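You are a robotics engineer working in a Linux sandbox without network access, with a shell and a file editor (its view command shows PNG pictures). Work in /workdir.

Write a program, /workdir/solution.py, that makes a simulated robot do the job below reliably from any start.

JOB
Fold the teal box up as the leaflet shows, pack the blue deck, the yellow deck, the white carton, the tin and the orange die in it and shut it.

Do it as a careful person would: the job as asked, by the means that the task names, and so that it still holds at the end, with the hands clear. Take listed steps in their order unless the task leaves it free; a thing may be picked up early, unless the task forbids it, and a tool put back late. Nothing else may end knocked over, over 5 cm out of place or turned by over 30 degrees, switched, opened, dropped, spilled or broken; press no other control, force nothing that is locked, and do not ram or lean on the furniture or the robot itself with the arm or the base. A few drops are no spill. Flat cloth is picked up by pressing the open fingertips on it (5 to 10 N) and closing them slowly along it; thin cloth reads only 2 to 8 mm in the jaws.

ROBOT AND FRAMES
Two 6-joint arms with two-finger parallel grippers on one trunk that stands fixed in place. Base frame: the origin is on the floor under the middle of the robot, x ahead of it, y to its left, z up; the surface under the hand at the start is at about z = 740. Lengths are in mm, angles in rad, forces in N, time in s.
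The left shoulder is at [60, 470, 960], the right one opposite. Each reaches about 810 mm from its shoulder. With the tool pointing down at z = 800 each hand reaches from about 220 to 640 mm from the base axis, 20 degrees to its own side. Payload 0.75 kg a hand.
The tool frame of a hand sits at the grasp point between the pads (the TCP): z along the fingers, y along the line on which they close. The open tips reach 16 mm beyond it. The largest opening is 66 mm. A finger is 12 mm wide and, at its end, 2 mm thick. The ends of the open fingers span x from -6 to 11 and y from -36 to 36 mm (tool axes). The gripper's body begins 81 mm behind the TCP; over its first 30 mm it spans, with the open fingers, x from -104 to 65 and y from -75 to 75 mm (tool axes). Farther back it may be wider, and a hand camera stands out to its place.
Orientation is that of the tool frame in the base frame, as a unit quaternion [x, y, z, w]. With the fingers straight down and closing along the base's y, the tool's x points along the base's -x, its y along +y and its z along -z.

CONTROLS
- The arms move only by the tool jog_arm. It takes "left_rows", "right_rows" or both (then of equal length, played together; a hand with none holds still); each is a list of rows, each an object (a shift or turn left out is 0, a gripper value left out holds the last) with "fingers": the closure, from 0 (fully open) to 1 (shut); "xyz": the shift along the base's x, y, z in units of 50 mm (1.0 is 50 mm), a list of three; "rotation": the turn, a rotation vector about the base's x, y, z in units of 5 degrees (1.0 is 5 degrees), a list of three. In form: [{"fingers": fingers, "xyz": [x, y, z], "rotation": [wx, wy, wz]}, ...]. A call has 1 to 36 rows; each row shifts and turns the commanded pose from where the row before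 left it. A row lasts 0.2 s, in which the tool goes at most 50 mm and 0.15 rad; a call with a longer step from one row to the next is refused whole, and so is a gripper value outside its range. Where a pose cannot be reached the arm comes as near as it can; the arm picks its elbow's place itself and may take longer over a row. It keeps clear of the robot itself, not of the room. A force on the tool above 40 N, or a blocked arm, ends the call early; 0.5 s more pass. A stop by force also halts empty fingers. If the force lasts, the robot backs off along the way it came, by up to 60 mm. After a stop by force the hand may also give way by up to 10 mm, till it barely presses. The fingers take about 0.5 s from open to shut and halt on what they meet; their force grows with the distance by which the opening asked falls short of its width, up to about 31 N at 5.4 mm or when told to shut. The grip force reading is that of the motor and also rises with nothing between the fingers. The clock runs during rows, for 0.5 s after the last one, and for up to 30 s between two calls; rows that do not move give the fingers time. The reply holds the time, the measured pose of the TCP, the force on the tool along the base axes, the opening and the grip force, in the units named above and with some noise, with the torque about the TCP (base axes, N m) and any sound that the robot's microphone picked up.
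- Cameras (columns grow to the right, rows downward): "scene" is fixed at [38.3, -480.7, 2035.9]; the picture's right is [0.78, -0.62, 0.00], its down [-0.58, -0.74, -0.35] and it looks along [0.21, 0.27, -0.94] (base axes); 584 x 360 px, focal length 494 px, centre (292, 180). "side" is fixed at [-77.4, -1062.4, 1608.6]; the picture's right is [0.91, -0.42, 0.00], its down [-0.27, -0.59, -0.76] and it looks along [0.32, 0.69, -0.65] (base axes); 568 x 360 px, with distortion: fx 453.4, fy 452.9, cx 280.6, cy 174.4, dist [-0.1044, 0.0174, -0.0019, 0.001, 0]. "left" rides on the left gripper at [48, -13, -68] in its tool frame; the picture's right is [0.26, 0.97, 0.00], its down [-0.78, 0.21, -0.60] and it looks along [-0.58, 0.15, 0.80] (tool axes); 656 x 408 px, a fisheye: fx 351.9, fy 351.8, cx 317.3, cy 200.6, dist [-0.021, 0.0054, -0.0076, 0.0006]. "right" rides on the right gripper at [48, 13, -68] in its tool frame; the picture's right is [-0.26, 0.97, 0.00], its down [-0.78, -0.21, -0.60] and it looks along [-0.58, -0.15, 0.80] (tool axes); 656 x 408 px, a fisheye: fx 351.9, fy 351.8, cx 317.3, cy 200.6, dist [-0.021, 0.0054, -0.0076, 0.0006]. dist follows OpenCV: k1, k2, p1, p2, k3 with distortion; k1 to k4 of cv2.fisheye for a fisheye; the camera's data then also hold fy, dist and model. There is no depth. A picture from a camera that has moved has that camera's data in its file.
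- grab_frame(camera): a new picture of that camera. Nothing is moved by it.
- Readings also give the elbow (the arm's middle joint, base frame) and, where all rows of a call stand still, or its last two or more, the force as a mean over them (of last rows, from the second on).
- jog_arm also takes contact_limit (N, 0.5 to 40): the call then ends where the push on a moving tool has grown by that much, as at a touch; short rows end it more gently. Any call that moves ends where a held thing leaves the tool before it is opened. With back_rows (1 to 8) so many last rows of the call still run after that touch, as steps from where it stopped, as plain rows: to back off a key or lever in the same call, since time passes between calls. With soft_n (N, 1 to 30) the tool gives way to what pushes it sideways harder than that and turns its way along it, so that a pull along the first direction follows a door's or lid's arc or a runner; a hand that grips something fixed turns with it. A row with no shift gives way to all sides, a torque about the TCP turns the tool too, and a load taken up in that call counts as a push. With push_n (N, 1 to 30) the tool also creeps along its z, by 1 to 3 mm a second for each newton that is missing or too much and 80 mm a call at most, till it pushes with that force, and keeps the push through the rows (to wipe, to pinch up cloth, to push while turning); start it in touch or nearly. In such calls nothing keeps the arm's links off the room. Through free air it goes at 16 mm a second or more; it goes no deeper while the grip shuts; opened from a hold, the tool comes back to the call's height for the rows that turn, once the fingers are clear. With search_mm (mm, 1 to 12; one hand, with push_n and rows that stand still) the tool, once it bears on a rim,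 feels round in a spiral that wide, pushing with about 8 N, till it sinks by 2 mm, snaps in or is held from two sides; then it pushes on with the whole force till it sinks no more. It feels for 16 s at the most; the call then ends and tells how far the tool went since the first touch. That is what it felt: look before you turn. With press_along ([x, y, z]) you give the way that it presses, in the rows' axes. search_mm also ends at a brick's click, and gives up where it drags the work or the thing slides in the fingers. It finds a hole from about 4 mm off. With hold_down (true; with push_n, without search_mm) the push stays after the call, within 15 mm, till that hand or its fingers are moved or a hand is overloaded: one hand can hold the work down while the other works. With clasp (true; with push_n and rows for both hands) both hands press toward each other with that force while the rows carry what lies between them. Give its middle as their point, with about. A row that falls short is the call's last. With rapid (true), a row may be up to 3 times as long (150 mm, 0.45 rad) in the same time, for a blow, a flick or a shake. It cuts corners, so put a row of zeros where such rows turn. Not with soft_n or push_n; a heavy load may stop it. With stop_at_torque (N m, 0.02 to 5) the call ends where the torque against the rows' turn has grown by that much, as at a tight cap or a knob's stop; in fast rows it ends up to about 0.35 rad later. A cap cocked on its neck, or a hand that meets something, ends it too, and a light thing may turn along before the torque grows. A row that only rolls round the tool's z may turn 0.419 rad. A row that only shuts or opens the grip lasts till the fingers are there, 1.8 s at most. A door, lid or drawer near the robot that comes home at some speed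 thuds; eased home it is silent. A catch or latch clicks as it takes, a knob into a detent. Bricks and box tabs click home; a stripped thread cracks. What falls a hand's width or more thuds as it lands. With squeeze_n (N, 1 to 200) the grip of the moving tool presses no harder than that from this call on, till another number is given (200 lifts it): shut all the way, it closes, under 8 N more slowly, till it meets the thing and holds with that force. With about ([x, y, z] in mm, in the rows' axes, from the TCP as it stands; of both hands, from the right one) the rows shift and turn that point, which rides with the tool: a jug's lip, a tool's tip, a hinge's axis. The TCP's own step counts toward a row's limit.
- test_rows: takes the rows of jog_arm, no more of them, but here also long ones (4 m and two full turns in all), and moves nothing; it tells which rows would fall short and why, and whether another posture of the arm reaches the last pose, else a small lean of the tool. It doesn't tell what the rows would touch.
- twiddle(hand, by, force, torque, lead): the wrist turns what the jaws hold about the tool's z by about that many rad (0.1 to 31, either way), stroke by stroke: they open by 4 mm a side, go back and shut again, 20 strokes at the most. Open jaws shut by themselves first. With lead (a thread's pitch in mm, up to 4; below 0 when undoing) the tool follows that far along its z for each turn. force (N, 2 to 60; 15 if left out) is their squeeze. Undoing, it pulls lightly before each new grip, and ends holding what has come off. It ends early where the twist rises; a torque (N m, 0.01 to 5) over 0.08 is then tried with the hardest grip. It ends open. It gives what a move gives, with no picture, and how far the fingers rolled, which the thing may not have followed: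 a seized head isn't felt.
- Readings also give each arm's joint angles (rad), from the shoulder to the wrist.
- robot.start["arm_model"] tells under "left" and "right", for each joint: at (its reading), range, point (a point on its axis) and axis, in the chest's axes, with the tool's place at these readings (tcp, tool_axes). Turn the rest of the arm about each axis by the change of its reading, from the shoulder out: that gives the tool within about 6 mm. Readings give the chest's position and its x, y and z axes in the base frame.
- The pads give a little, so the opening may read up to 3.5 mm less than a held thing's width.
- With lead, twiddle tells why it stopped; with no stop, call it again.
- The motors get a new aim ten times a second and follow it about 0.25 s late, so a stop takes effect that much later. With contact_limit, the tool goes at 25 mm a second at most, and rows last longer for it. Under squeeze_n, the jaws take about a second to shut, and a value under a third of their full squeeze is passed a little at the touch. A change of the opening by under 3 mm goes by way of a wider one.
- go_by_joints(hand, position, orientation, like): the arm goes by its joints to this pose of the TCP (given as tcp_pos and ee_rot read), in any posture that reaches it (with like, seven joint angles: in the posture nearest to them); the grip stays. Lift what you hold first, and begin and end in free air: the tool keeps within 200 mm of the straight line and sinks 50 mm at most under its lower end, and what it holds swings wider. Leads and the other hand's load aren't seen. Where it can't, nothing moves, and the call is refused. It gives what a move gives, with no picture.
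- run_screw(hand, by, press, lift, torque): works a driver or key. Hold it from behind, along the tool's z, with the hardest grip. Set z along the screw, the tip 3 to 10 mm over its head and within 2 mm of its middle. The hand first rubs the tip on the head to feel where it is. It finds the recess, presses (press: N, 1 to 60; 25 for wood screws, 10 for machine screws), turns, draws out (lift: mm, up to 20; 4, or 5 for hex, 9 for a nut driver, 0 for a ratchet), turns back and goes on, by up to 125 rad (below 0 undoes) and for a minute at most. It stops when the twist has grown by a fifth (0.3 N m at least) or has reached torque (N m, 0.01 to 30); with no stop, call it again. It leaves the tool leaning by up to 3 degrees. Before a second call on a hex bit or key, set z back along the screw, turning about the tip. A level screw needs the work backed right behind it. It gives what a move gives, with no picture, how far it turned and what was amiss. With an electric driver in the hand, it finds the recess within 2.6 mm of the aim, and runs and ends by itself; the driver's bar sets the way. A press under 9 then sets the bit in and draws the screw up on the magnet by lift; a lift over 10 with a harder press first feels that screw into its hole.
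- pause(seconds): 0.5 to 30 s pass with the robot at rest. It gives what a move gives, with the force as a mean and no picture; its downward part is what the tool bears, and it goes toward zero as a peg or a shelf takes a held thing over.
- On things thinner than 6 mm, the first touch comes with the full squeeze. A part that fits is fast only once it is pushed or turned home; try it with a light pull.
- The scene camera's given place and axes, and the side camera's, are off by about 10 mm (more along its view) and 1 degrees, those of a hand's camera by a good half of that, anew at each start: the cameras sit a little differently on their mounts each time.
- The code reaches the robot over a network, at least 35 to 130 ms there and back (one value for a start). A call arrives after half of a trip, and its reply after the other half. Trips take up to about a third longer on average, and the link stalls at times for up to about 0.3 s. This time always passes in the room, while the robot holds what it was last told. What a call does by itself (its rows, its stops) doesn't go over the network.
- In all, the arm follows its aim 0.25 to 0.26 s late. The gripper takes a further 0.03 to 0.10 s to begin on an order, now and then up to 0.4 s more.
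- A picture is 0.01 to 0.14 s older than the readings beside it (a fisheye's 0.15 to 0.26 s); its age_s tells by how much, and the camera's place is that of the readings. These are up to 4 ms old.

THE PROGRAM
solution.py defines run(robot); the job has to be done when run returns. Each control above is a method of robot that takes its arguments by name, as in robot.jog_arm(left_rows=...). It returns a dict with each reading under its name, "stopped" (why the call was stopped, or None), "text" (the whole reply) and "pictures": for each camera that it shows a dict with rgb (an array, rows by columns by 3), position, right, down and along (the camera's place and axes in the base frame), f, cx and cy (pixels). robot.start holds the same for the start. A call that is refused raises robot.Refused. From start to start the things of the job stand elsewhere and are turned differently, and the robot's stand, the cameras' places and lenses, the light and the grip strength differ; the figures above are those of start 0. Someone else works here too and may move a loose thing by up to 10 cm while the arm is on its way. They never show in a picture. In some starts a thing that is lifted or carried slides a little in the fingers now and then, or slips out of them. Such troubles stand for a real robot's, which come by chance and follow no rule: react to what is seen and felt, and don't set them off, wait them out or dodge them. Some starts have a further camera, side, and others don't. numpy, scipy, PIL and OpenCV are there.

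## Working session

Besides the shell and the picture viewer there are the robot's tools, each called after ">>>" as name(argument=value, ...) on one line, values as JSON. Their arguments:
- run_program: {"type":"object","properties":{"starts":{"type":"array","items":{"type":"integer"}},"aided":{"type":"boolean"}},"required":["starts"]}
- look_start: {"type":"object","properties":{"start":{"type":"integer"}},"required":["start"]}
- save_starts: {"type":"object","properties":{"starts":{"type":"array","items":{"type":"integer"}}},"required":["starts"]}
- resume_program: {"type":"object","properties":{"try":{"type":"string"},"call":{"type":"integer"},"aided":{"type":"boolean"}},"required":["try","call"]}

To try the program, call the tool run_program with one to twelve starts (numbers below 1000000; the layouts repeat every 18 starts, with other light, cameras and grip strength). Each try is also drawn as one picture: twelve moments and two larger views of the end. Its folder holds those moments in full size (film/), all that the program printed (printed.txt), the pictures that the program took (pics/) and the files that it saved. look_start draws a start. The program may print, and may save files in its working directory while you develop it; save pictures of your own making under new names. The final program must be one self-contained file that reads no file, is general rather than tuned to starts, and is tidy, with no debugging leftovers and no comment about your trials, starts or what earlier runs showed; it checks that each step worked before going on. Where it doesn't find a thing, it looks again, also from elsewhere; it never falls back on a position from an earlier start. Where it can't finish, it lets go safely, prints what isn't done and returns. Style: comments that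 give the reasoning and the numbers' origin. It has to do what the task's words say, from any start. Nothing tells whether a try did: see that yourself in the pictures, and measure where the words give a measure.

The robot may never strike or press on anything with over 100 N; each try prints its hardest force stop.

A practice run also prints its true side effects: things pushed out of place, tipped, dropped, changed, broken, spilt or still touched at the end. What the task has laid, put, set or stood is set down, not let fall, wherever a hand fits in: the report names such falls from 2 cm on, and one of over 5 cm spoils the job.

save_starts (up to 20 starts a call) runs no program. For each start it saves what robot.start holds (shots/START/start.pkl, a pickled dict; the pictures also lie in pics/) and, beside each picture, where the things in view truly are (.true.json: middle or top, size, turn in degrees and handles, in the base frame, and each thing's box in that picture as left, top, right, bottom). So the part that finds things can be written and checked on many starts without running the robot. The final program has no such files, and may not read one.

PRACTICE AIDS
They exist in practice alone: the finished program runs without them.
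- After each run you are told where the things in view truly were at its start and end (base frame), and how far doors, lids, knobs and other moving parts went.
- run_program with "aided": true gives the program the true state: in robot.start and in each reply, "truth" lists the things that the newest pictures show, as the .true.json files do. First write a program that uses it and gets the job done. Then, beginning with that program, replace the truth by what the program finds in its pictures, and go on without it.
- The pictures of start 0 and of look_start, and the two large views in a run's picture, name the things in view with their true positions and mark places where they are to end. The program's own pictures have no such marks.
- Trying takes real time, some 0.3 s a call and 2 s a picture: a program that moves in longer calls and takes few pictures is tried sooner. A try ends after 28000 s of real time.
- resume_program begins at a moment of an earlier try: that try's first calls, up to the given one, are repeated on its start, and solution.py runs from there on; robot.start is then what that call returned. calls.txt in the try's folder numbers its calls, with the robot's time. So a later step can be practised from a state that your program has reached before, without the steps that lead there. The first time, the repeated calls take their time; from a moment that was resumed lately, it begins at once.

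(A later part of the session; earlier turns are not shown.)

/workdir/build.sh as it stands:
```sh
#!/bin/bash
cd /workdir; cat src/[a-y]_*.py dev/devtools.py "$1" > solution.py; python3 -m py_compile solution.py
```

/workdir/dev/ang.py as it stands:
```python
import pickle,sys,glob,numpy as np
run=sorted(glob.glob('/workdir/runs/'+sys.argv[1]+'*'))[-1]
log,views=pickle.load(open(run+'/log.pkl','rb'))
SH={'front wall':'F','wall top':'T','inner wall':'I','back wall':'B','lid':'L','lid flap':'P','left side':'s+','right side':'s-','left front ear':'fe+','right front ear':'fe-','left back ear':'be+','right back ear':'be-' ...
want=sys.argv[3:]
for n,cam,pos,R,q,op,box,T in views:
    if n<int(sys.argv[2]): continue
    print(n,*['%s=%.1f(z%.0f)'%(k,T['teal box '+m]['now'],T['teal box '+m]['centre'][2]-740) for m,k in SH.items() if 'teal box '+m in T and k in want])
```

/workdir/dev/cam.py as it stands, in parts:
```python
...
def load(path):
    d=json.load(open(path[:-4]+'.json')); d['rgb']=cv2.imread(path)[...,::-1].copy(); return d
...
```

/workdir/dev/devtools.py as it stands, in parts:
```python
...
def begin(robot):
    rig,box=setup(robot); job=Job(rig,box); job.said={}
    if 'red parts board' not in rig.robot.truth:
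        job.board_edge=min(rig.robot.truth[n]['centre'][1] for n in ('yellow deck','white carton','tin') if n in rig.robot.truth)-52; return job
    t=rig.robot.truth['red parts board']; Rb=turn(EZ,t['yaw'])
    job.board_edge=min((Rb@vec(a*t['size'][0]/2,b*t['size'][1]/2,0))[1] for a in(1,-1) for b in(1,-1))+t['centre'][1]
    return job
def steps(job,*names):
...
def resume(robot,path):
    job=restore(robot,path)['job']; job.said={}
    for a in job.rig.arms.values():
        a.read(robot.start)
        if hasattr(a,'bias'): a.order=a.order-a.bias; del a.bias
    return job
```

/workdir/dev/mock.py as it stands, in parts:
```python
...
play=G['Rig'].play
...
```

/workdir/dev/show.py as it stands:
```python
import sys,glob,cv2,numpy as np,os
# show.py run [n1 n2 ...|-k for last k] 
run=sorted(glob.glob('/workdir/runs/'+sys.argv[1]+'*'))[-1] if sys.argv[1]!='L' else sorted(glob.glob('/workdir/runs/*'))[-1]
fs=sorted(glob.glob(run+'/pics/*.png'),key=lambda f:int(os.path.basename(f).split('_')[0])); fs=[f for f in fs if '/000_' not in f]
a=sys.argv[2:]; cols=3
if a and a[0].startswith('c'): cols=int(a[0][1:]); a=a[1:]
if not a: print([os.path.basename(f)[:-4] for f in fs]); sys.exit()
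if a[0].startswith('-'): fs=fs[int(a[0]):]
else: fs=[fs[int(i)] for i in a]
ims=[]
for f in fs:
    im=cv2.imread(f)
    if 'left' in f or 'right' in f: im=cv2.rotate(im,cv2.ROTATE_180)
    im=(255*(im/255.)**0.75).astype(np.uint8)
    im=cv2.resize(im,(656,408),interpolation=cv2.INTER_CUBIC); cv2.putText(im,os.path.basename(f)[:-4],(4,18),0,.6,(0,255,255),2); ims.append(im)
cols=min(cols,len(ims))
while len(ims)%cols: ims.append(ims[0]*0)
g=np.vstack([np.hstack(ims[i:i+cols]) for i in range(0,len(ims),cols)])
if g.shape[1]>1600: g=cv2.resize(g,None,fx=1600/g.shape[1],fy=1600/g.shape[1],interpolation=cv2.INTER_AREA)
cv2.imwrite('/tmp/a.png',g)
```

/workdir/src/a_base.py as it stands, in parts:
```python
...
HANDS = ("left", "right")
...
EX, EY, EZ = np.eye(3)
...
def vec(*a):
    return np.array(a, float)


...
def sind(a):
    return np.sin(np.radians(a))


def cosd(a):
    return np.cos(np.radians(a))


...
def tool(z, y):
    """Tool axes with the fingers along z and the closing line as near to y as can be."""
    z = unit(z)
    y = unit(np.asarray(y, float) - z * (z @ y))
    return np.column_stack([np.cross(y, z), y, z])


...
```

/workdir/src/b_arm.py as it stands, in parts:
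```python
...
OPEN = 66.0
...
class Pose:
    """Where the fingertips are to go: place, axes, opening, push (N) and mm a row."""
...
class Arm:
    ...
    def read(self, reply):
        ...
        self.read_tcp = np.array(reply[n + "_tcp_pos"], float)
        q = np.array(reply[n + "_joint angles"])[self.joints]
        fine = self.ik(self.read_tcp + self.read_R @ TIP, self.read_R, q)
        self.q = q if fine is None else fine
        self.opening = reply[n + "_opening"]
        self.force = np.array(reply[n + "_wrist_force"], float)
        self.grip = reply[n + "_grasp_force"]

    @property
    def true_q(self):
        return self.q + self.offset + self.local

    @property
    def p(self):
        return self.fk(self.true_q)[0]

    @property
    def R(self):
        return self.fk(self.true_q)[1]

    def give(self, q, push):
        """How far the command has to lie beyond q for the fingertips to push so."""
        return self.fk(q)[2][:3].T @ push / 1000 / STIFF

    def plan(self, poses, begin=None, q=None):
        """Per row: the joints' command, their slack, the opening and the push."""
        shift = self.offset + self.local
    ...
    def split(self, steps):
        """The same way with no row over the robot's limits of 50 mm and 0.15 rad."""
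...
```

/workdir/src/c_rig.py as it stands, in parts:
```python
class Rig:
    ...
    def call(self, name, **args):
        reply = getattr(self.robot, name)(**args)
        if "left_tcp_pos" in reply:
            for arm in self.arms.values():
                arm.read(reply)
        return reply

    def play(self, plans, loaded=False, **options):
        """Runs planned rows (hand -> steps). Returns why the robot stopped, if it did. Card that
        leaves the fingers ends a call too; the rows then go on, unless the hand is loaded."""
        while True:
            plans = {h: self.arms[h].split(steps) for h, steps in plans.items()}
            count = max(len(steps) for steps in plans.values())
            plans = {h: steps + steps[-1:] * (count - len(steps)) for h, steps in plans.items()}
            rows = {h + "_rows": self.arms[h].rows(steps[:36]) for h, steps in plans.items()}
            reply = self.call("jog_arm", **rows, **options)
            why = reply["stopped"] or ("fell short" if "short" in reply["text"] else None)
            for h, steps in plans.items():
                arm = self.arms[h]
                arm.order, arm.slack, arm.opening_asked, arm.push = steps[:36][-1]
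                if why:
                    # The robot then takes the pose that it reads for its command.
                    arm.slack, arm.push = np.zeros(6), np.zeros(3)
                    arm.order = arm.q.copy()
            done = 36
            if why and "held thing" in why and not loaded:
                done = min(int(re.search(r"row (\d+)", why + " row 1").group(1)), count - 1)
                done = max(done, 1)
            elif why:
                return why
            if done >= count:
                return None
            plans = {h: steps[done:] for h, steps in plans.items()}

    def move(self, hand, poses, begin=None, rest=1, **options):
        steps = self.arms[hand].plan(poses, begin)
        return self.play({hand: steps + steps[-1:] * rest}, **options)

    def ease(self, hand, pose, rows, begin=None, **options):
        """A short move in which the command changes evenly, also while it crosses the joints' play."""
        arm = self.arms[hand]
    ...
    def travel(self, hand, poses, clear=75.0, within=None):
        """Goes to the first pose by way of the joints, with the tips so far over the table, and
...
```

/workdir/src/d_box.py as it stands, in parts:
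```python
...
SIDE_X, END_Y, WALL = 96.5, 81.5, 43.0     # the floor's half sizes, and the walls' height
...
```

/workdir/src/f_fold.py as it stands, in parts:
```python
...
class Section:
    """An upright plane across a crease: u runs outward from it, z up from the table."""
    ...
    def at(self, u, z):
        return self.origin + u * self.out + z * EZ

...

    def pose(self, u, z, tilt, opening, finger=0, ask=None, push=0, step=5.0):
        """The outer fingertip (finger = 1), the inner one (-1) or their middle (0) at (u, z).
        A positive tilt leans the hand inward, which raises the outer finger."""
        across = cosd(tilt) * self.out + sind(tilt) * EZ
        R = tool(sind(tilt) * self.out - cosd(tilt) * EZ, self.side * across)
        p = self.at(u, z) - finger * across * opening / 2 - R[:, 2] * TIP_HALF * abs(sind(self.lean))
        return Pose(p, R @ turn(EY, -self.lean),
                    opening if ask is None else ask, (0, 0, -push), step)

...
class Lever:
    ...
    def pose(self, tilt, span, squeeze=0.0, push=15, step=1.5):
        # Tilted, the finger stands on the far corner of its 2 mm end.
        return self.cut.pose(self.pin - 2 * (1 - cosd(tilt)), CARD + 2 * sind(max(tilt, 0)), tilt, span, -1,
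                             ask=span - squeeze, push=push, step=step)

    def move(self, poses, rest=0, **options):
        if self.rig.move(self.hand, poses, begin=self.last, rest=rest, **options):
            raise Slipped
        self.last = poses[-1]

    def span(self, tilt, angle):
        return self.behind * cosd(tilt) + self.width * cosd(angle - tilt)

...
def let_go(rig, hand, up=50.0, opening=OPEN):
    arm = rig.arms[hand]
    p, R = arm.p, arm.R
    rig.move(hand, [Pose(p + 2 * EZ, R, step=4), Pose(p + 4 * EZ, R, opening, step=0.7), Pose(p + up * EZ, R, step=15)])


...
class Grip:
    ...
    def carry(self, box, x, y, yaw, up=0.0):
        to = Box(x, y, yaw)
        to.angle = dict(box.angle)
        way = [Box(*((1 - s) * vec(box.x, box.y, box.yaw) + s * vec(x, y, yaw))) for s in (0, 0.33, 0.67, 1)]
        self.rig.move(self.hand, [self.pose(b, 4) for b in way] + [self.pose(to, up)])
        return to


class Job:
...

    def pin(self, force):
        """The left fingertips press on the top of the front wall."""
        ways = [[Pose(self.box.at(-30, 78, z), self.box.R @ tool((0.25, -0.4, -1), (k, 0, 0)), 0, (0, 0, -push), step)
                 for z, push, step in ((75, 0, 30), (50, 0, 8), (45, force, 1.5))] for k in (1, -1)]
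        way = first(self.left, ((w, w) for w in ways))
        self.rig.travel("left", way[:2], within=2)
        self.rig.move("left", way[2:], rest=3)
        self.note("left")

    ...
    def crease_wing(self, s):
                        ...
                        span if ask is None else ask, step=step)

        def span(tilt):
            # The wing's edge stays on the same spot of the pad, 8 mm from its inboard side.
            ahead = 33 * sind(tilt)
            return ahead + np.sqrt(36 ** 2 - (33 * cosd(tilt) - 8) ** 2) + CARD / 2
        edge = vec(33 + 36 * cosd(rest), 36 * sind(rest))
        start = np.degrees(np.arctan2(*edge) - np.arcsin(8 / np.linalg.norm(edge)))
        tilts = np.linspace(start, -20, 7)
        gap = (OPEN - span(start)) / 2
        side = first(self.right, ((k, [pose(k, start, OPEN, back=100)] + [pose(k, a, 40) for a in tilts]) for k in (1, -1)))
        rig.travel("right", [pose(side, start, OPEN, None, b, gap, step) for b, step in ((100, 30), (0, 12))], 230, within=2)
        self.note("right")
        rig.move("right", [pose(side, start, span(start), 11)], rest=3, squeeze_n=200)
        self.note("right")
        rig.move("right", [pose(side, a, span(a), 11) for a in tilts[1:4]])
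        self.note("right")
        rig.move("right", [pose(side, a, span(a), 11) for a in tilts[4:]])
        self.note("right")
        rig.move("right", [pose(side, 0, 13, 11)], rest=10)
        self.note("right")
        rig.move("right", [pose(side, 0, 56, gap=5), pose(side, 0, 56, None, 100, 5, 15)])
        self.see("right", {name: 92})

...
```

>>> resume_program(try="051_start2", call=233, aided=true)

```text
start 2: the program ran to its end; ended at 730 s after 61 calls; force stops 0; side effects: travel box front is still touched; travel box inner is still touched; picture: runs/056_start2/film.png
truly, at the start (base frame, mm): teal box middle [419.0, -180.0, 741.0], turned 177.0 degrees; blue deck middle [484.0, 151.0, 758.0], turned -87.0 degrees; teal box inside top [418.0, -182.0, 743.0], turned 177.0 degrees; yellow deck middle [483.0, 55.0, 758.0], turned -94.0 degrees; white carton middle [383.0, 56.0, 762.0], turned -85.0 degrees; tin middle [384.0, 152.0, 761.0], turned -90.0 degrees; orange die middle [293.0, 104.0, 761.0], turned -76.0 degrees; red parts board middle [388.0, 104.0, 744.0], turned -90.0 degrees; teal box right side middle [301.0, -174.0, 741.0], turned to 0.0 degrees (shut 90.0, open 0.0); teal box inner wall middle [427.0, -28.0, 741.0], turned to 0.0 degrees (shut 90.0, open 0.0); teal box right front ear middle [306.0, -69.0, 741.0], turned to -0.0 degrees (shut 90.0, open 0.0); teal box wall top middle [425.0, -52.0, 741.0], turned to -0.0 degrees (shut 90.0, open 0.0); teal box front wall middle [424.0, -77.0, 741.0], turned to -0.0 degrees (shut 90.0, open 0.0); teal box right back ear middle [295.0, -276.0, 741.0], turned to 0.0 degrees (shut 90.0, open 0.0); teal box back wall middle [413.0, -283.0, 741.0], turned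 to -0.0 degrees (shut 90.0, open 0.0); teal box left side middle [537.0, -187.0, 741.0], turned to 0.0 degrees (shut 90.0, open 0.0)
truly, at the end (base frame, mm): teal box middle [409.0, -108.0, 743.0], turned -179.0 degrees; blue deck middle [484.0, 155.0, 758.0], turned -87.0 degrees; teal box inside top [409.0, -110.0, 744.0], turned -179.0 degrees; yellow deck middle [484.0, 59.0, 758.0], turned -94.0 degrees; white carton middle [384.0, 58.0, 762.0], turned -85.0 degrees; tin middle [384.0, 154.0, 761.0], turned -90.0 degrees; orange die middle [294.0, 106.0, 761.0], turned -76.0 degrees; teal box right front ear middle [337.0, -32.0, 766.0], turned to 89.5 degrees (shut 90.0, open 0.0); teal box inner wall middle [407.0, -33.0, 766.0], turned to 98.1 degrees (shut 90.0, open 0.0); teal box front wall middle [407.0, -27.0, 765.0], turned to 89.5 degrees (shut 90.0, open 0.0); teal box wall top middle [407.0, -30.0, 787.0], turned to 82.5 degrees (shut 90.0, open 0.0); teal box lid flap middle [414.0, -330.0, 891.0], turned to 54.7 degrees (shut 90.0, open 0.0); teal box right side middle [312.0, -111.0, 764.0], turned to 88.7 degrees (shut 90.0, open 0.0); teal box left front ear middle [476.0, -28.0, 765.0], turned to 89.6 degrees (shut 90.0, open 0.0); red parts board middle [389.0, 106.0, 744.0], turned -90.0 degrees; teal box lid middle [413.0, -280.0, 819.0], turned to 15.0 degrees (shut 90.0, open 0.0)
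truly, parts that move: teal box right side turns from 90 (shut) to 0 (open) degrees: 0 at the start, 0 to 88.8 on the way, 88.7 at the end; teal box inner wall turns from 90 (shut) to 0 (open) degrees: 0 at the start, 0 to 98.8 on the way, 98.1 at the end; teal box right front ear turns from 90 (shut) to 0 (open) degrees: -0 at the start, -0 to 90 on the way, 89.5 at the end; teal box wall top turns from 90 (shut) to 0 (open) degrees: -0 at the start, -0 to 82.6 on the way, 82.5 at the end; teal box front wall turns from 90 (shut) to 0 (open) degrees: -0 at the start, -0 to 90.5 on the way, 89.5 at the end; teal box right back ear turns from 90 (shut) to 0 (open) degrees: 0 at the start, 0 to 91.4 on the way, 91.3 at the end; teal box back wall turns from 90 (shut) to 0 (open) degrees: -0 at the start, -0 to -0 on the way, -0 at the end; teal box left side turns from 90 (shut) to 0 (open) degrees: 0 at the start, 0 to 91.7 on the way, 91.7 at the end
[234r -37,-240,251 o66 F0,0,-2 | 405,-106 1 s-=89 I=99 fe-=90 T=82 F=90 be-=91 s+=92]
(B37 L14)(1, 20) [237r 114,-185,118 o56 F7,0,-1 | 406,-106 1 L=16]
[242r 82,-119,154 o2 F6,1,-1 | 406,-108 1 L=19 P=-6 w+=128]
[244r 110,-169,199 o30 F0,0,-3 | 406,-109 1 w+=72]
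(B38 L9)[250r 81,-177,112 o66 F0,1,2 | 406,-109 1 L=14 fe+=90]
[252r 81,-175,115 o54 F-5,-3,-1 | 406,-109 1 w+=78]
[255r 69,-178,112 o15 F-1,0,1 | 407,-109 1 w+=158]
[258r 65,-181,117 o12 F4,0,-2 | 406,-110 0 w+=172]
[260r 68,-183,117 o12 F1,0,-1 | 406,-111 0 w+=162]
[262r 69,-241,205 o56 F0,-1,-2 | 406,-110 0 w+=99]
(B42 L5)(1, 20) [266r -114,-192,111 o56 F-2,-1,1 | 406,-110 0]
[271r -77,-114,155 o2 F2,1,-2 | 407,-108 -1 w-=127 P=-11]
[273r -106,-167,203 o30 F0,1,-2 | 407,-109 0 w-=70]
(B40 L8)[275r -84,-174,118 o66 F1,-1,1 | 407,-109 0]
[277r -81,-174,117 o50 F1,-1,2 | 408,-109 1 w-=77]
[279r -65,-174,120 o12 F-1,-1,-3 | 409,-109 2 t2 w-=162]
[283r -57,-177,118 o12 F-2,0,-2 | 411,-107 2 w-=172]
[285r -64,-182,114 o11 F0,1,1 | 408,-108 1 w-=163]
[287r -60,-237,202 o56 F0,0,-2 | 409,-108 2 w-=97]
(B38 L10)== wings 287
[292r 1,-241,103 o2 F-3,-1,0 | 409,-108 2 P=101]
[294r -1,-195,214 o30 F-1,-1,-2 | 409,-108 1 P=55]
(B31 L15)== flap 294
```

```bash
cd /workdir; python3 - <<'E'
s=open('src/f_fold.py').read()
s=s.replace('''    def pose(self, u, z, tilt, opening, finger=0, ask=None, push=0, step=5.0):''','''    def pose(self, u, z, tilt, opening, finger=0, ask=None, push=0, step=5.0, inward=0):''')
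s=s.replace('''opening if ask is None else ask, (0, 0, -push), step)''','''opening if ask is None else ask, -push * EZ - inward * self.out, step)''')
s=s.replace('np.linspace(start, -20, 7)','np.linspace(start, 0, 6)')
a=s.index('        rig.move("right", [pose(side, start, span(start), 11)]'); b=s.index('        rig.move("right", [pose(side, 0, 56, gap=5)')
s=s[:a]+'''        rig.move("right", [pose(side, start, span(start), 14)], rest=3, squeeze_n=200)
        rig.move("right", [pose(side, a, span(a), 14) for a in tilts[1:]] + [pose(side, 0, 15, 14)], rest=10)
        self.note("right")
'''+s[b:]
s=s.replace('''    def pin(self, force):''','''    def pin(self, force, along=(0.25, -0.4, -1)):''').replace('tool((0.25, -0.4, -1), (k, 0, 0))','tool(along, (k, 0, 0))')
s+='''
    def set_down(self):
        rig = self.rig
        self.box = self.grip.carry(self.box, 355, min(self.board_edge - 112, -100), 0)
        let_go(rig, "left", 70, 40)
        self.see("left")

    def shut(self):
        rig, box, left, right = self.rig, self.box, self.left, self.right
        self.pin(22, (0.2, -0.8, -1))
        back = Section(box, -20, -END_Y, (0, -1), (-1, 0))
        front = Section(box, -20, END_Y, (0, 1), (-1, 0), 15)

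        def behind(u, z, opening=0.0, tilt=-48, step=8, inward=0):
            return back.pose(u, z, tilt, opening, -1, step=step, inward=inward)
        rig.travel("right", [behind(190, 170, step=30), behind(180, 105, step=20)], 230)
        rig.move("right", [behind(110, 105), behind(55, 135), behind(5, 140)])
        self.note("right")
        self.note("left")
        rig.move("right", [behind(-15, 105, 30, step=5), behind(-30, 88, 50, -45, 4)])
        self.note("left")
        rig.move("right", [behind(-40, 72, 60, -45, 3)])
        self.note("left")

        def before(y, z, tilt, inward=0, push=0, step=4):
            return front.pose(y - END_Y, z, tilt, OPEN, 1, push=push, inward=inward, step=step)
        p, R = left.p, left.R
        rig.move("left", [Pose(p + 5 * EZ, R, step=4), Pose(p + box.R @ vec(0, 70, 60), R, step=15)])
        rig.travel("left", [before(125, 160, -20, step=30), before(98, 150, -20, step=20), before(96, 108, -20, step=12)], 130, within=2)
        self.note("left")

        def both(poses, inward):
            rig.play({"left": left.plan(poses), "right": right.plan([behind(-40, 72, 60, -45, inward=inward)] * 1)})
            self.note("left")
        both([before(80, 90, -14, 4, 2)], 5)
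        both([before(63, 76, -4, 12, 4)], 13)
        both([before(69, 60, -4, 15, 6, 3)], 15)
        both([before(71.5, 51, -4, 15, 7, 3)], 15)
        both([front.pose(14 - END_Y, 46, 8, OPEN, -1, push=12, step=3)], 0)
        rig.move("right", [behind(-30, 110, 60, -45), behind(60, 170, 60, -35, 20)])
        self.note("right")
        rig.move("left", [front.pose(14 - END_Y, 60, 8, OPEN, -1), front.pose(40 - END_Y, 130, -10, OPEN, -1, step=15)], rest=10)
        self.see("left")
        self.see("right")
'''
open('src/f_fold.py','w').write(s)
E
cat > exp/e18.py <<'E'

def run(robot):
    if 'MOCK' in globals(): return steps(begin(robot),'side_walls','ears','front','roll_over','back_ears','raise_lid','wings','flap','set_down','shut')
    job=resume(robot,'056_start2/ck_flap.pkl')
    steps(job,'set_down','shut')
E
./build.sh exp/e18.py; python3 dev/mock.py 2 v 2>&1 | grep -v '^$' | tail -7; tail -2 runs/056_start2/calls.txt
```

```text
    ~~~~^^^^^^^^^^^^^^^^^^^^^^^^^^^^^^^^^^^^^^^^^^^^^^^^^^^^^^^^^^^^^^^
  File "/workdir/solution.py", line 1133, in both
    rig.play({"left": left.plan(poses), "right": right.plan([behind(-40, 72, 60, -45, inward=inward)] * 1)})
                      ~~~~~~~~~^^^^^^^
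  File "/workdir/solution.py", line 251, in plan
    raise Failed(f"the {self.name} arm can't reach {to.p.round()}")
sol.Failed: the left arm can't reach [335. -62. 792.]
293 730.1 s jog_arm
294 730.1 s grab_frame
```

```bash
cd /workdir; python3 - <<'E'
s=open('src/f_fold.py').read()
s=s.replace("front = Section(box, -20, END_Y, (0, 1), (-1, 0), 15)","front = Section(box, -30, END_Y, (0, 1), (-1, 0), 18)").replace("back = Section(box, -20,","back = Section(box, -30,")
s=s.replace("14 - END_Y, 46, 8,","14 - END_Y, 46, 3,").replace("14 - END_Y, 60, 8,","14 - END_Y, 60, 0,")
open('src/f_fold.py','w').write(s)
E
./build.sh exp/e18.py; python3 dev/mock.py 2 v 2>&1 | grep -v '^$' | tail -4
```

```text
== wings 220
== flap 227
== set_down 230
== shut 261
```

>>> resume_program(try="056_start2", call=294, aided=true)

```text
start 2: the program ran to its end; ended at 788 s after 25 calls; force stops 0; side effects: none; picture: runs/057_start2/film.png
truly, at the start (base frame, mm): teal box middle [419.0, -180.0, 741.0], turned 177.0 degrees; blue deck middle [484.0, 151.0, 758.0], turned -87.0 degrees; teal box inside top [418.0, -182.0, 743.0], turned 177.0 degrees; yellow deck middle [483.0, 55.0, 758.0], turned -94.0 degrees; white carton middle [383.0, 56.0, 762.0], turned -85.0 degrees; tin middle [384.0, 152.0, 761.0], turned -90.0 degrees; orange die middle [293.0, 104.0, 761.0], turned -76.0 degrees; red parts board middle [388.0, 104.0, 744.0], turned -90.0 degrees; teal box right side middle [301.0, -174.0, 741.0], turned to 0.0 degrees (shut 90.0, open 0.0); teal box inner wall middle [427.0, -28.0, 741.0], turned to 0.0 degrees (shut 90.0, open 0.0); teal box right front ear middle [306.0, -69.0, 741.0], turned to -0.0 degrees (shut 90.0, open 0.0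); teal box wall top middle [425.0, -52.0, 741.0], turned to -0.0 degrees (shut 90.0, open 0.0); teal box front wall middle [424.0, -77.0, 741.0], turned to -0.0 degrees (shut 90.0, open 0.0); teal box right back ear middle [295.0, -276.0, 741.0], turned to 0.0 degrees (shut 90.0, open 0.0); teal box back wall middle [413.0, -283.0, 741.0], turned to -0.0 degrees (shut 90.0, open 0.0); teal box left side middle [537.0, -187.0, 741.0], turned to 0.0 degrees (shut 90.0, open 0.0)
truly, at the end (base frame, mm): teal box middle [382.0, -136.0, 741.0], turned -179.0 degrees; blue deck middle [484.0, 155.0, 758.0], turned -87.0 degrees; teal box inside top [382.0, -138.0, 743.0], turned -179.0 degrees; yellow deck middle [484.0, 59.0, 758.0], turned -94.0 degrees; white carton middle [384.0, 58.0, 762.0], turned -85.0 degrees; tin middle [384.0, 154.0, 761.0], turned -90.0 degrees; orange die middle [294.0, 106.0, 761.0], turned -76.0 degrees; teal box right back ear middle [311.0, -215.0, 763.0], turned to 91.2 degrees (shut 90.0, open 0.0); teal box back wall middle [384.0, -239.0, 745.0], turned to 8.7 degrees (shut 90.0, open 0.0); teal box wall top middle [381.0, -58.0, 785.0], turned to 82.3 degrees (shut 90.0, open 0.0); teal box right front ear middle [311.0, -59.0, 764.0], turned to 89.5 degrees (shut 90.0, open 0.0); teal box inner wall middle [381.0, -62.0, 764.0], turned to 96.6 degrees (shut 90.0, open 0.0); teal box front wall middle [381.0, -55.0, 763.0], turned to 89.4 degrees (shut 90.0, open 0.0); teal box left back ear middle [455.0, -213.0, 762.0], turned to 90.1 degrees (shut 90.0, open 0.0); teal box right side middle [285.0, -138.0, 763.0], turned to 88.8 degrees (shut 90.0, open 0.0); teal box lid middle [386.0, -331.0, 778.0], turned to 14.6 degrees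 (shut 90.0, open 0.0)
truly, parts that move: teal box right side turns from 90 (shut) to 0 (open) degrees: 0 at the start, 0 to 88.8 on the way, 88.8 at the end; teal box inner wall turns from 90 (shut) to 0 (open) degrees: 0 at the start, 0 to 98.8 on the way, 96.6 at the end; teal box right front ear turns from 90 (shut) to 0 (open) degrees: -0 at the start, -0 to 90.9 on the way, 89.5 at the end; teal box wall top turns from 90 (shut) to 0 (open) degrees: -0 at the start, -0 to 82.7 on the way, 82.3 at the end; teal box front wall turns from 90 (shut) to 0 (open) degrees: -0 at the start, -0 to 90.6 on the way, 89.4 at the end; teal box right back ear turns from 90 (shut) to 0 (open) degrees: 0 at the start, 0 to 91.4 on the way, 91.2 at the end; teal box back wall turns from 90 (shut) to 0 (open) degrees: -0 at the start, -0 to 30.2 on the way, 8.7 at the end; teal box left side turns from 90 (shut) to 0 (open) degrees: 0 at the start, 0 to 91.7 on the way, 91.4 at the end
[297l -20,44,166 o40 F0,0,-2 | 382,-139 1 s-=89 I=97 T=82 F=89 be-=91 s+=92 L=12 w+=102]
(B28 L12)== set_down 297
[303l -30,77,46 o0 F-2,1,23 | 382,-139 1]
[306r -25,-86,147 o0 F-3,-1,0 | 383,-138 1 fe-=91 B=8 L=15]
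[307l -30,77,46 o0 F-1,2,24 | 383,-138 1]
[309l -30,77,46 o0 F-1,1,24 | 383,-138 1 be+=90]
[311l -30,77,46 o0 F-1,0,24 | 383,-138 1]
[317l -29,65,121 o66 F0,-1,2 | 382,-136 1]
[319l -35,47,98 o66 F-3,6,1 | 382,-136 1]
FAILED the left arm can't reach [ 352. -109.  820.]
```

```bash
cd /workdir; python3 - <<'E'
import pickle,numpy as np
for run,lo in (('051',212),('056',0),('057',0)):
    log,views=pickle.load(open(f'runs/{run}_start2/log.pkl','rb')); last=None
    for n,name,k,r in log:
        if name!='jog_arm' or n<lo: continue
        cur=np.r_[r['left_tcp_pos'],r['left_wrist_force']]
        if r['stopped'] or last is None or np.abs(cur-last).max()>3: print(run,n,'L' if 'left_rows' in k else '-',(np.sum([w['xyz'] for w in k['left_rows']],0)*50).round() if 'left_rows' in k else '',cur,(r['stopped'] or '')[:100]); last=cur
        if run=='057' and n>300: break
E
```

```text
051 212 -  [ 3.535e+02 -3.790e+01  8.436e+02  1.000e-01 -2.000e-01 -1.500e+00] 
051 213 L [-14.   0. -84.] [ 3.401e+02 -4.240e+01  7.756e+02 -2.400e+00  5.800e+00  5.000e-01] 
051 214 L [9. 1. 1.] [ 3.471e+02 -4.730e+01  7.827e+02  4.000e-01 -1.400e+00  8.000e-01] 
051 215 L [-9. -2. -6.] [ 3.399e+02 -4.590e+01  7.751e+02  6.000e-01 -2.100e+00  1.900e+00] 
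051 216 L [9. 3. 2.] [ 3.432e+02 -4.450e+01  7.766e+02 -2.000e-01 -1.800e+00  1.100e+00] 
051 217 L [ 1. -5.  6.] [343.  -45.5 777.1  -4.1   6.3   0. ] 
051 218 L [15. 10. 45.] [ 3.584e+02 -3.260e+01  8.045e+02 -4.000e-01  8.000e-01 -2.200e+00] 
051 224 -  [359.8 -33.8 808.2   1.1  -2.   -1.6] 
051 225 L [-15.  15. -83.] [356.8 -28.4 775.3  -3.8   8.7  27.1] 
051 235 -  [357.8 -30.6 775.4  -3.7   5.1  24.2] 
051 246 -  [358.9 -31.6 775.1  -1.2   1.5  23.3] 
056 235 -  [358.8 -29.8 774.   -1.5   5.6  23.1] 
056 243 -  [ 3.596e+02 -3.160e+01  7.735e+02 -6.000e-01  2.400e+00  2.110e+01] 
056 253 -  [ 3.599e+02 -3.210e+01  7.733e+02  1.000e-01  2.000e-01  7.000e-01] stopped in row 12 (right hand): the held thing left the tool; the commanded pose is now the measured
056 254 -  [ 3.599e+02 -3.210e+01  7.733e+02 -4.000e-01 -2.000e-01  3.000e-01] stopped in row 1 (right hand): the held thing left the tool; the commanded pose is now the measured 
056 256 -  [ 3.598e+02 -3.210e+01  7.733e+02  3.000e-01  6.000e-01  3.000e-01] stopped in row 2 (right hand): the held thing left the tool; the commanded pose is now the measured 
056 280 -  [ 3.603e+02 -3.200e+01  7.749e+02  7.000e-01  1.300e+00  1.000e-01] stopped in row 3 (right hand): the held thing left the tool; the commanded pose is now the measured 
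056 281 -  [ 3.604e+02 -3.160e+01  7.749e+02 -8.000e-01  1.000e-01  2.000e-01] stopped in row 2 (right hand): the held thing left the tool; the commanded pose is now the measured 
057 295 L [-42.  -9.  30.] [ 3.225e+02 -4.460e+01  8.153e+02  6.000e-01 -1.500e+00  0.000e+00] 
057 296 L [ 14. -16. 128.] [ 3.315e+02 -6.240e+01  9.271e+02 -5.000e-01  3.000e-01 -2.000e+00] 
057 298 L [ 30.  -4. -96.] [ 3.611e+02 -6.830e+01  8.520e+02  5.000e-01 -5.000e-01  1.700e+00] 
057 299 L [-17.   7. -34.] [ 3.501e+02 -5.860e+01  8.200e+02  2.000e-01 -7.000e-01  1.200e+00] 
057 300 L [ -3.   3. -10.] [ 3.454e+02 -5.380e+01  8.116e+02 -5.000e-01  7.000e-01  1.300e+00] 
```

```bash
cd /workdir; python3 dev/show.py 057 c3 0 1 2 3 4 5; python3 dev/ang.py 057 297 B L P; ls runs/057_start2/film
```

```text
297 L=12.3(z72) P=-0.3(z133)
303 P=-0.3(z133)
306 B=7.7(z4) L=15.1(z37)
307 B=7.7(z4) L=15.1(z37)
309 B=7.7(z4) L=15.1(z37)
311 B=7.7(z4) L=15.1(z37)
317 B=8.7(z5) L=14.6(z38)
319 B=8.7(z5) L=14.6(z38)
00_596s.png
01_631s.png
02_631s.png
03_672s.png
04_672s.png
05_710s.png
06_710s.png
07_749s.png
08_749s.png
09_788s.png
10_788s.png
11_788s.png
```

View /workdir/runs/057_start2/film.png

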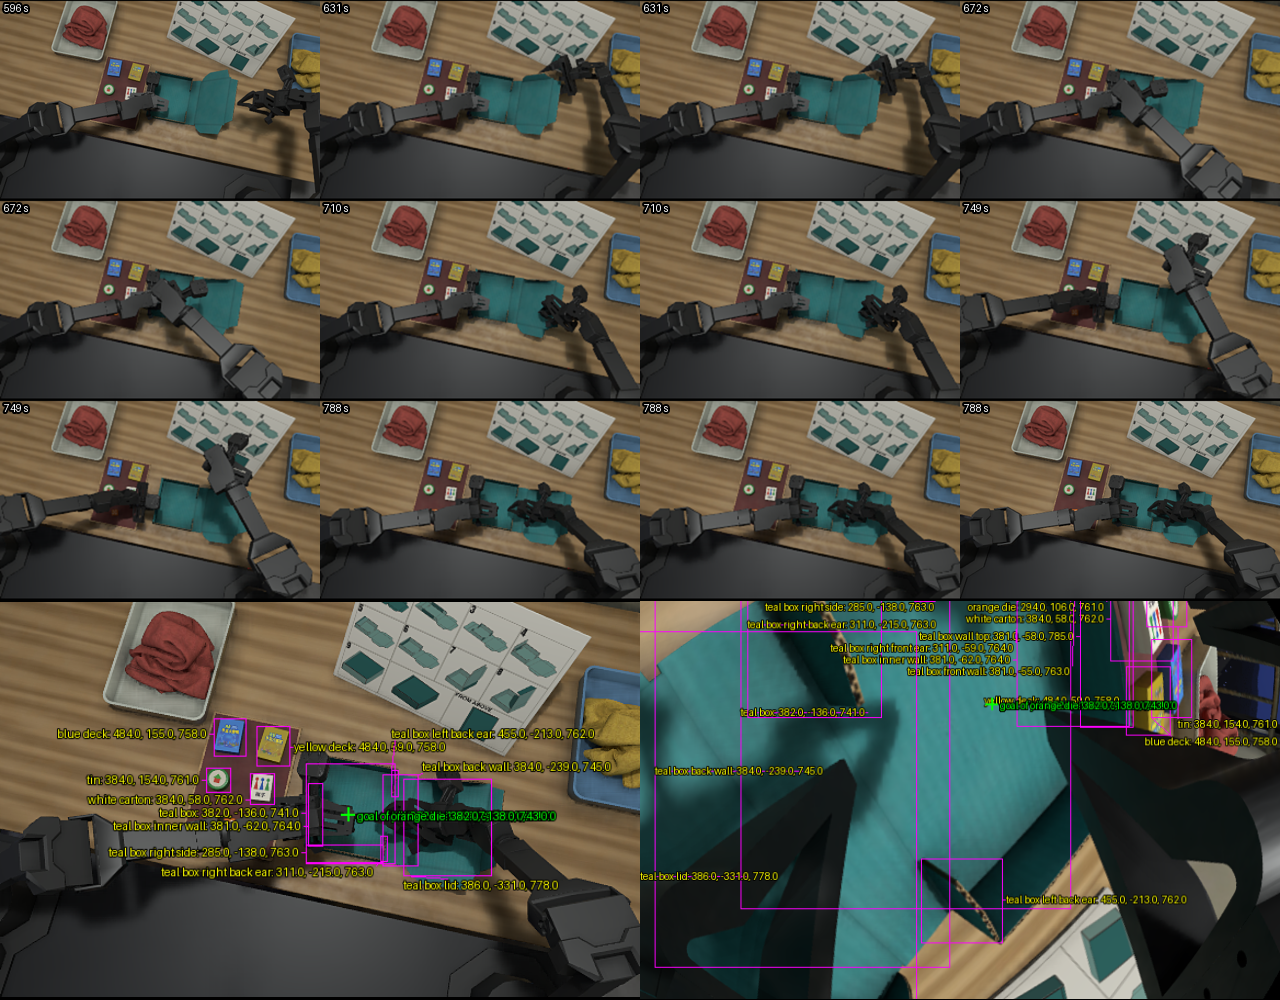

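```bash
cd /workdir; python3 - <<'E'
s=open('src/c_rig.py').read()
a=s.index('    def play(self'); b=s.index('    def move(self, hand')
s=s[:a]+'''    def play(self, plans, loaded=False, **options):
        """Runs planned rows (hand -> steps). Returns why the robot stopped, if it did. Card that
        leaves the fingers ends a call too; the rows then go on, unless the hand is loaded."""
        while True:
            plans = {h: self.arms[h].split(steps) for h, steps in plans.items()}
            count = max(len(steps) for steps in plans.values())
            plans = {h: steps + steps[-1:] * (count - len(steps)) for h, steps in plans.items()}
            rows = {h + "_rows": self.arms[h].rows(steps[:36]) for h, steps in plans.items()}
            reply = self.call("jog_arm", **rows, **options)
            why = reply["stopped"] or ("fell short" if "short" in reply["text"] else None)
            for h, steps in plans.items():
                self.arms[h].step = steps[:36][-1]
            if why:
                self.after_stop([h for h in HANDS if h not in plans])
            done = 36
            if why and "held thing" in why and not loaded:
                done = max(min(int(re.search(r"row (\\d+)", why + " row 1").group(1)), count - 1), 1)
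            elif why:
                return why
            if done >= count:
                return None
            plans = {h: steps[done:] for h, steps in plans.items()}

    def after_stop(self, idle):
        """A stop makes the poses that the robot reads its commands, for both hands. A hand
        that was holding the work down has to take up its push again."""
        holds = {h: [self.arms[h].step] for h in idle if self.arms[h].push.any()}
        for arm in self.arms.values():
            arm.step = arm.q.copy(), np.zeros(6), arm.opening_asked, np.zeros(3)
        if holds:
            self.play(holds)

'''+s[b:]
open('src/c_rig.py','w').write(s)
s=open('src/b_arm.py').read()
s=s.replace('''    @property
    def true_q(self):''','''    @property
    def step(self):
        """What the arm was last told."""
        return self.order, self.slack, self.opening_asked, self.push

    @step.setter
    def step(self, step):
        self.order, self.slack, self.opening_asked, self.push = step

    @property
    def true_q(self):''')
open('src/b_arm.py','w').write(s)
s=open('src/f_fold.py').read()
s=s.replace('''        rig = self.rig
        self.box = self.grip.carry(self.box, 355''','''        rig = self.rig
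        rig.travel("right", [Pose(self.box.at(-30, -270, 240), self.box.R @ tool((0, 0.6, -1), (0, 1, 0)), OPEN)], 240)
        self.box = self.grip.carry(self.box, 355''')
a=s.index('        rig.travel("right", [behind(190, 170'); b=s.index('        self.note("right")\n        self.note("left")\n        rig.move("right", [behind(-15')
s=s[:a]+'''        rig.travel("right", [behind(215, 170, step=30), behind(205, 70, step=20)], 230)
        rig.move("right", [behind(150 * cosd(a), 150 * sind(a)) for a in (25, 40, 55, 70, 88)])
'''+s[b:]
open('src/f_fold.py','w').write(s)
E
cat > exp/e18.py <<'E'

def run(robot):
    if 'MOCK' in globals(): return steps(begin(robot),'side_walls','ears','front','roll_over','back_ears','raise_lid','wings','flap','set_down','shut')
    job=resume(robot,'056_start2/ck_flap.pkl'); a=job.left; a.step=a.q.copy(),np.zeros(6),0,np.zeros(3)
    steps(job,'set_down','shut')
E
./build.sh exp/e18.py; python3 dev/mock.py 2 v 2>&1 | grep -v '^$' | tail -4
```

```text
== wings 220
== flap 227
== set_down 231
== shut 262
```

>>> resume_program(try="056_start2", call=294, aided=true)

```text
start 2: the program ran to its end; ended at 806 s after 36 calls; force stops 0; side effects: travel box lid is still touched; picture: runs/058_start2/film.png
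truly, at the start (base frame, mm): teal box middle [419.0, -180.0, 741.0], turned 177.0 degrees; blue deck middle [484.0, 151.0, 758.0], turned -87.0 degrees; teal box inside top [418.0, -182.0, 743.0], turned 177.0 degrees; yellow deck middle [483.0, 55.0, 758.0], turned -94.0 degrees; white carton middle [383.0, 56.0, 762.0], turned -85.0 degrees; tin middle [384.0, 152.0, 761.0], turned -90.0 degrees; orange die middle [293.0, 104.0, 761.0], turned -76.0 degrees; red parts board middle [388.0, 104.0, 744.0], turned -90.0 degrees; teal box right side middle [301.0, -174.0, 741.0], turned to 0.0 degrees (shut 90.0, open 0.0); teal box inner wall middle [427.0, -28.0, 741.0], turned to 0.0 degrees (shut 90.0, open 0.0); teal box right front ear middle [306.0, -69.0, 741.0], turned to -0.0 degrees (shut 90.0, open 0.0); teal box wall top middle [425.0, -52.0, 741.0], turned to -0.0 degrees (shut 90.0, open 0.0); teal box front wall middle [424.0, -77.0, 741.0], turned to -0.0 degrees (shut 90.0, open 0.0); teal box right back ear middle [295.0, -276.0, 741.0], turned to 0.0 degrees (shut 90.0, open 0.0); teal box back wall middle [413.0, -283.0, 741.0], turned to -0.0 degrees (shut 90.0, open 0.0); teal box left side middle [537.0, -187.0, 741.0], turned to 0.0 degrees (shut 90.0, open 0.0)
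truly, at the end (base frame, mm): teal box middle [366.0, -81.0, 741.0], turned 178.0 degrees; blue deck middle [484.0, 155.0, 758.0], turned -87.0 degrees; teal box inside top [366.0, -83.0, 743.0], turned 178.0 degrees; yellow deck middle [484.0, 59.0, 758.0], turned -94.0 degrees; white carton middle [384.0, 58.0, 762.0], turned -85.0 degrees; tin middle [384.0, 154.0, 761.0], turned -90.0 degrees; orange die middle [294.0, 106.0, 761.0], turned -76.0 degrees; teal box lid flap middle [367.0, -52.0, 903.0], turned to -34.7 degrees (shut 90.0, open 0.0); teal box lid middle [365.0, -113.0, 835.0], turned to 57.0 degrees (shut 90.0, open 0.0); teal box right lid wing middle [256.0, -106.0, 837.0], turned to 0.1 degrees (shut 90.0, open 0.0); teal box wall top middle [369.0, -3.0, 785.0], turned to 82.4 degrees (shut 90.0, open 0.0); teal box right front ear middle [299.0, 0.0, 764.0], turned to 89.5 degrees (shut 90.0, open 0.0); teal box inner wall middle [369.0, -6.0, 764.0], turned to 96.5 degrees (shut 90.0, open 0.0); teal box front wall middle [369.0, 1.0, 763.0], turned to 89.4 degrees (shut 90.0, open 0.0); teal box right side middle [269.0, -77.0, 763.0], turned to 88.7 degrees (shut 90.0, open 0.0); teal box left lid wing middle [454.0, -103.0, 825.0], turned to 102.1 degrees (shut 90.0, open 0.0)
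truly, parts that move: teal box right side turns from 90 (shut) to 0 (open) degrees: 0 at the start, 0 to 88.8 on the way, 88.7 at the end; teal box inner wall turns from 90 (shut) to 0 (open) degrees: 0 at the start, 0 to 97.9 on the way, 96.5 at the end; teal box right front ear turns from 90 (shut) to 0 (open) degrees: -0 at the start, -0 to 90.8 on the way, 89.5 at the end; teal box wall top turns from 90 (shut) to 0 (open) degrees: -0 at the start, -0 to 82.7 on the way, 82.4 at the end; teal box front wall turns from 90 (shut) to 0 (open) degrees: -0 at the start, -0 to 90.6 on the way, 89.4 at the end; teal box right back ear turns from 90 (shut) to 0 (open) degrees: 0 at the start, 0 to 91.3 on the way, 91.2 at the end; teal box back wall turns from 90 (shut) to 0 (open) degrees: -0 at the start, -0 to 90.7 on the way, 80.9 at the end; teal box left side turns from 90 (shut) to 0 (open) degrees: 0 at the start, 0 to 91.5 on the way, 91.4 at the end
[298l -40,63,114 o40 F0,0,-3 | 359,-117 -1 s-=89 I=97 fe-=90 T=82 F=89 be-=91 s+=92]
(B30 L11)== set_down 298
[303l -31,78,45 o0 F-4,2,26 | 359,-117 -1 B=29]
[306r -26,-88,152 o0 F-3,-2,1 | 359,-117 -1 B=69 L=25 w+=102]
[307l -31,78,45 o0 F-3,5,24 | 359,-117 -1]
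[309l -31,78,45 o0 F-3,2,23 | 359,-117 -1 B=91 L=30 be+=90]
[311l -31,78,45 o0 F-1,2,22 | 359,-117 -1 L=49]
[315l -30,64,122 o66 F0,0,1 | 357,-115 -1]
[317l -33,47,99 o66 F-2,4,1 | 357,-116 -2 L=56]
[319l -34,21,92 o66 F-5,12,8 | 360,-117 -2 B=81 L=65 P=-6]
[321l -32,21,85 o66 F-1,6,17 | 361,-118 -2 P=-15]
[323l -31,23,70 o66 F0,1,9 | 361,-118 -3 B=84 L=74 P=-47]
[325l -32,27,70 o66 F-2,0,17 | 361,-120 -2 B=91 L=70 P=-64]
[327r -26,-169,160 o60 F-1,0,-2 | 360,-119 -2]
[329l -31,73,122 o66 F2,-6,-1 | 366,-81 -2 L=57 P=-35]
(B81 L57)[330r -27,-206,161 o60 F0,0,-2 | 366,-81 -2]
(B81 L57)== shut 330
```

```bash
cd /workdir; cat > exp/e18.py <<'E'

def run(robot):
    if 'MOCK' in globals(): return steps(begin(robot),'side_walls','ears','front','roll_over','back_ears','raise_lid','wings','flap','set_down','shut')
    job=resume(robot,'051_start2/ck_raise_lid.pkl')
    job.box.angle['lid']=15
    job.see('right')
    steps(job,'wings','flap','set_down','shut')
E
./build.sh exp/e18.py
```

```text
(no output)
```

>>> resume_program(try="051_start2", call=233, aided=true)

```text
start 2: the program ran to its end; ended at 795 s after 87 calls; force stops 0; side effects: travel box lid is still touched; picture: runs/059_start2/film.png
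truly, at the start (base frame, mm): teal box middle [419.0, -180.0, 741.0], turned 177.0 degrees; blue deck middle [484.0, 151.0, 758.0], turned -87.0 degrees; teal box inside top [418.0, -182.0, 743.0], turned 177.0 degrees; yellow deck middle [483.0, 55.0, 758.0], turned -94.0 degrees; white carton middle [383.0, 56.0, 762.0], turned -85.0 degrees; tin middle [384.0, 152.0, 761.0], turned -90.0 degrees; orange die middle [293.0, 104.0, 761.0], turned -76.0 degrees; red parts board middle [388.0, 104.0, 744.0], turned -90.0 degrees; teal box right side middle [301.0, -174.0, 741.0], turned to 0.0 degrees (shut 90.0, open 0.0); teal box inner wall middle [427.0, -28.0, 741.0], turned to 0.0 degrees (shut 90.0, open 0.0); teal box right front ear middle [306.0, -69.0, 741.0], turned to -0.0 degrees (shut 90.0, open 0.0); teal box wall top middle [425.0, -52.0, 741.0], turned to -0.0 degrees (shut 90.0, open 0.0); teal box front wall middle [424.0, -77.0, 741.0], turned to -0.0 degrees (shut 90.0, open 0.0); teal box right back ear middle [295.0, -276.0, 741.0], turned to 0.0 degrees (shut 90.0, open 0.0); teal box back wall middle [413.0, -283.0, 741.0], turned to -0.0 degrees (shut 90.0, open 0.0); teal box left side middle [537.0, -187.0, 741.0], turned to 0.0 degrees (shut 90.0, open 0.0)
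truly, at the end (base frame, mm): teal box middle [360.0, -74.0, 743.0], turned 179.0 degrees; blue deck middle [485.0, 156.0, 758.0], turned -88.0 degrees; teal box inside top [360.0, -75.0, 745.0], turned 179.0 degrees; yellow deck middle [483.0, 60.0, 758.0], turned -95.0 degrees; white carton middle [384.0, 61.0, 762.0], turned -86.0 degrees; tin middle [385.0, 157.0, 761.0], turned -91.0 degrees; orange die middle [294.0, 110.0, 761.0], turned -76.0 degrees; teal box lid flap middle [361.0, -30.0, 891.0], turned to 54.4 degrees (shut 90.0, open 0.0); teal box lid middle [360.0, -102.0, 841.0], turned to 47.7 degrees (shut 90.0, open 0.0); teal box right lid wing middle [267.0, -87.0, 831.0], turned to 87.3 degrees (shut 90.0, open 0.0); teal box wall top middle [361.0, 6.0, 785.0], turned to 82.9 degrees (shut 90.0, open 0.0); teal box right front ear middle [291.0, 6.0, 764.0], turned to 89.5 degrees (shut 90.0, open 0.0); teal box inner wall middle [361.0, 1.0, 764.0], turned to 96.1 degrees (shut 90.0, open 0.0); teal box front wall middle [361.0, 8.0, 763.0], turned to 89.4 degrees (shut 90.0, open 0.0); teal box right side middle [263.0, -72.0, 765.0], turned to 88.8 degrees (shut 90.0, open 0.0); teal box right back ear middle [286.0, -150.0, 766.0], turned to 90.8 degrees (shut 90.0, open 0.0)
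truly, parts that move: teal box right side turns from 90 (shut) to 0 (open) degrees: 0 at the start, 0 to 88.8 on the way, 88.8 at the end; teal box inner wall turns from 90 (shut) to 0 (open) degrees: 0 at the start, 0 to 98.8 on the way, 96.1 at the end; teal box right front ear turns from 90 (shut) to 0 (open) degrees: -0 at the start, -0 to 90.6 on the way, 89.5 at the end; teal box wall top turns from 90 (shut) to 0 (open) degrees: -0 at the start, -0 to 83.3 on the way, 82.9 at the end; teal box front wall turns from 90 (shut) to 0 (open) degrees: -0 at the start, -0 to 90.6 on the way, 89.4 at the end; teal box right back ear turns from 90 (shut) to 0 (open) degrees: 0 at the start, 0 to 91.4 on the way, 90.8 at the end; teal box back wall turns from 90 (shut) to 0 (open) degrees: -0 at the start, -0 to 90.6 on the way, 78.3 at the end; teal box left side turns from 90 (shut) to 0 (open) degrees: 0 at the start, 0 to 91.7 on the way, 91.5 at the end
[234r -37,-240,251 o66 F0,0,-2 | 405,-106 1 s-=89 I=99 fe-=90 T=82 F=90 be-=91 s+=92]
(B37 L14)(1, 20) [238r 114,-185,115 o56 F7,0,-2 | 406,-107 1 L=16]
[243r 82,-121,154 o2 F6,2,-2 | 407,-109 1 P=-5 w+=128]
[245r 110,-170,199 o30 F0,0,-3 | 407,-109 1 w+=72]
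(B37 L9)[248r 82,-179,112 o66 F1,-1,2 | 407,-109 1 L=13 fe+=90]
[253r 67,-189,110 o13 F0,0,-1 | 404,-111 -1 w+=158]
[255r 70,-246,199 o56 F2,0,-2 | 404,-111 -1 w+=91]
(B39 L9)(1, 20) [261r -115,-193,111 o56 F-1,-2,1 | 404,-111 -1]
[266r -75,-113,155 o2 F2,1,-1 | 405,-109 0 w-=128 L=16 P=-12]
[268r -104,-165,204 o30 F1,0,-1 | 404,-109 0 w-=73]
(B38 L10)[270r -82,-172,117 o66 F0,0,2 | 404,-109 0]
[276r -64,-178,114 o14 F0,1,1 | 407,-107 1 w-=156]
[278r -61,-234,203 o56 F0,1,-3 | 408,-107 1 w-=87]
(B39 L9)== wings 278
[283r 2,-241,104 o2 F-3,-1,1 | 408,-107 1 P=100]
[285r 3,-196,213 o30 F0,0,-1 | 408,-107 1 P=54]
(B32 L14)== flap 285
[289l -39,66,108 o40 F0,0,-3 | 357,-113 -1 I=96]
(B29 L15)== set_down 289
[294l -32,78,46 o0 F-4,3,26 | 357,-113 -1]
[297r -28,-85,150 o0 F-2,-2,0 | 357,-113 -1 B=70 L=26]
[298l -32,78,45 o0 F-4,4,28 | 357,-113 -1]
[300l -32,78,45 o0 F-2,3,26 | 357,-113 -1 B=91 L=32 be+=90]
[302l -31,78,45 o0 F-2,2,26 | 357,-113 -1 L=53]
[305l -29,65,122 o66 F0,-1,2 | 357,-113 -1]
[307l -33,46,102 o66 F-2,4,2 | 356,-112 -1]
[309l -23,22,105 o66 F-7,21,16 | 366,-112 -2 B=81 L=58 P=58]
[311l -21,21,101 o66 F-4,15,27 | 368,-112 -2 be-=88 B=78 L=63 P=61]
[313l -19,20,100 o66 F-7,23,26 | 369,-111 -2 P=65]
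[315l -21,19,106 o66 F-3,8,29 | 368,-109 -1 L=59]
[317r -27,-167,155 o60 F0,-1,-3 | 368,-108 -1]
[319l -31,75,125 o66 F1,-4,0 | 360,-74 -1 L=48 P=54]
(B87 L48)[320r -29,-206,156 o60 F1,0,-1 | 360,-74 -1]
(B87 L48)== shut 320
```

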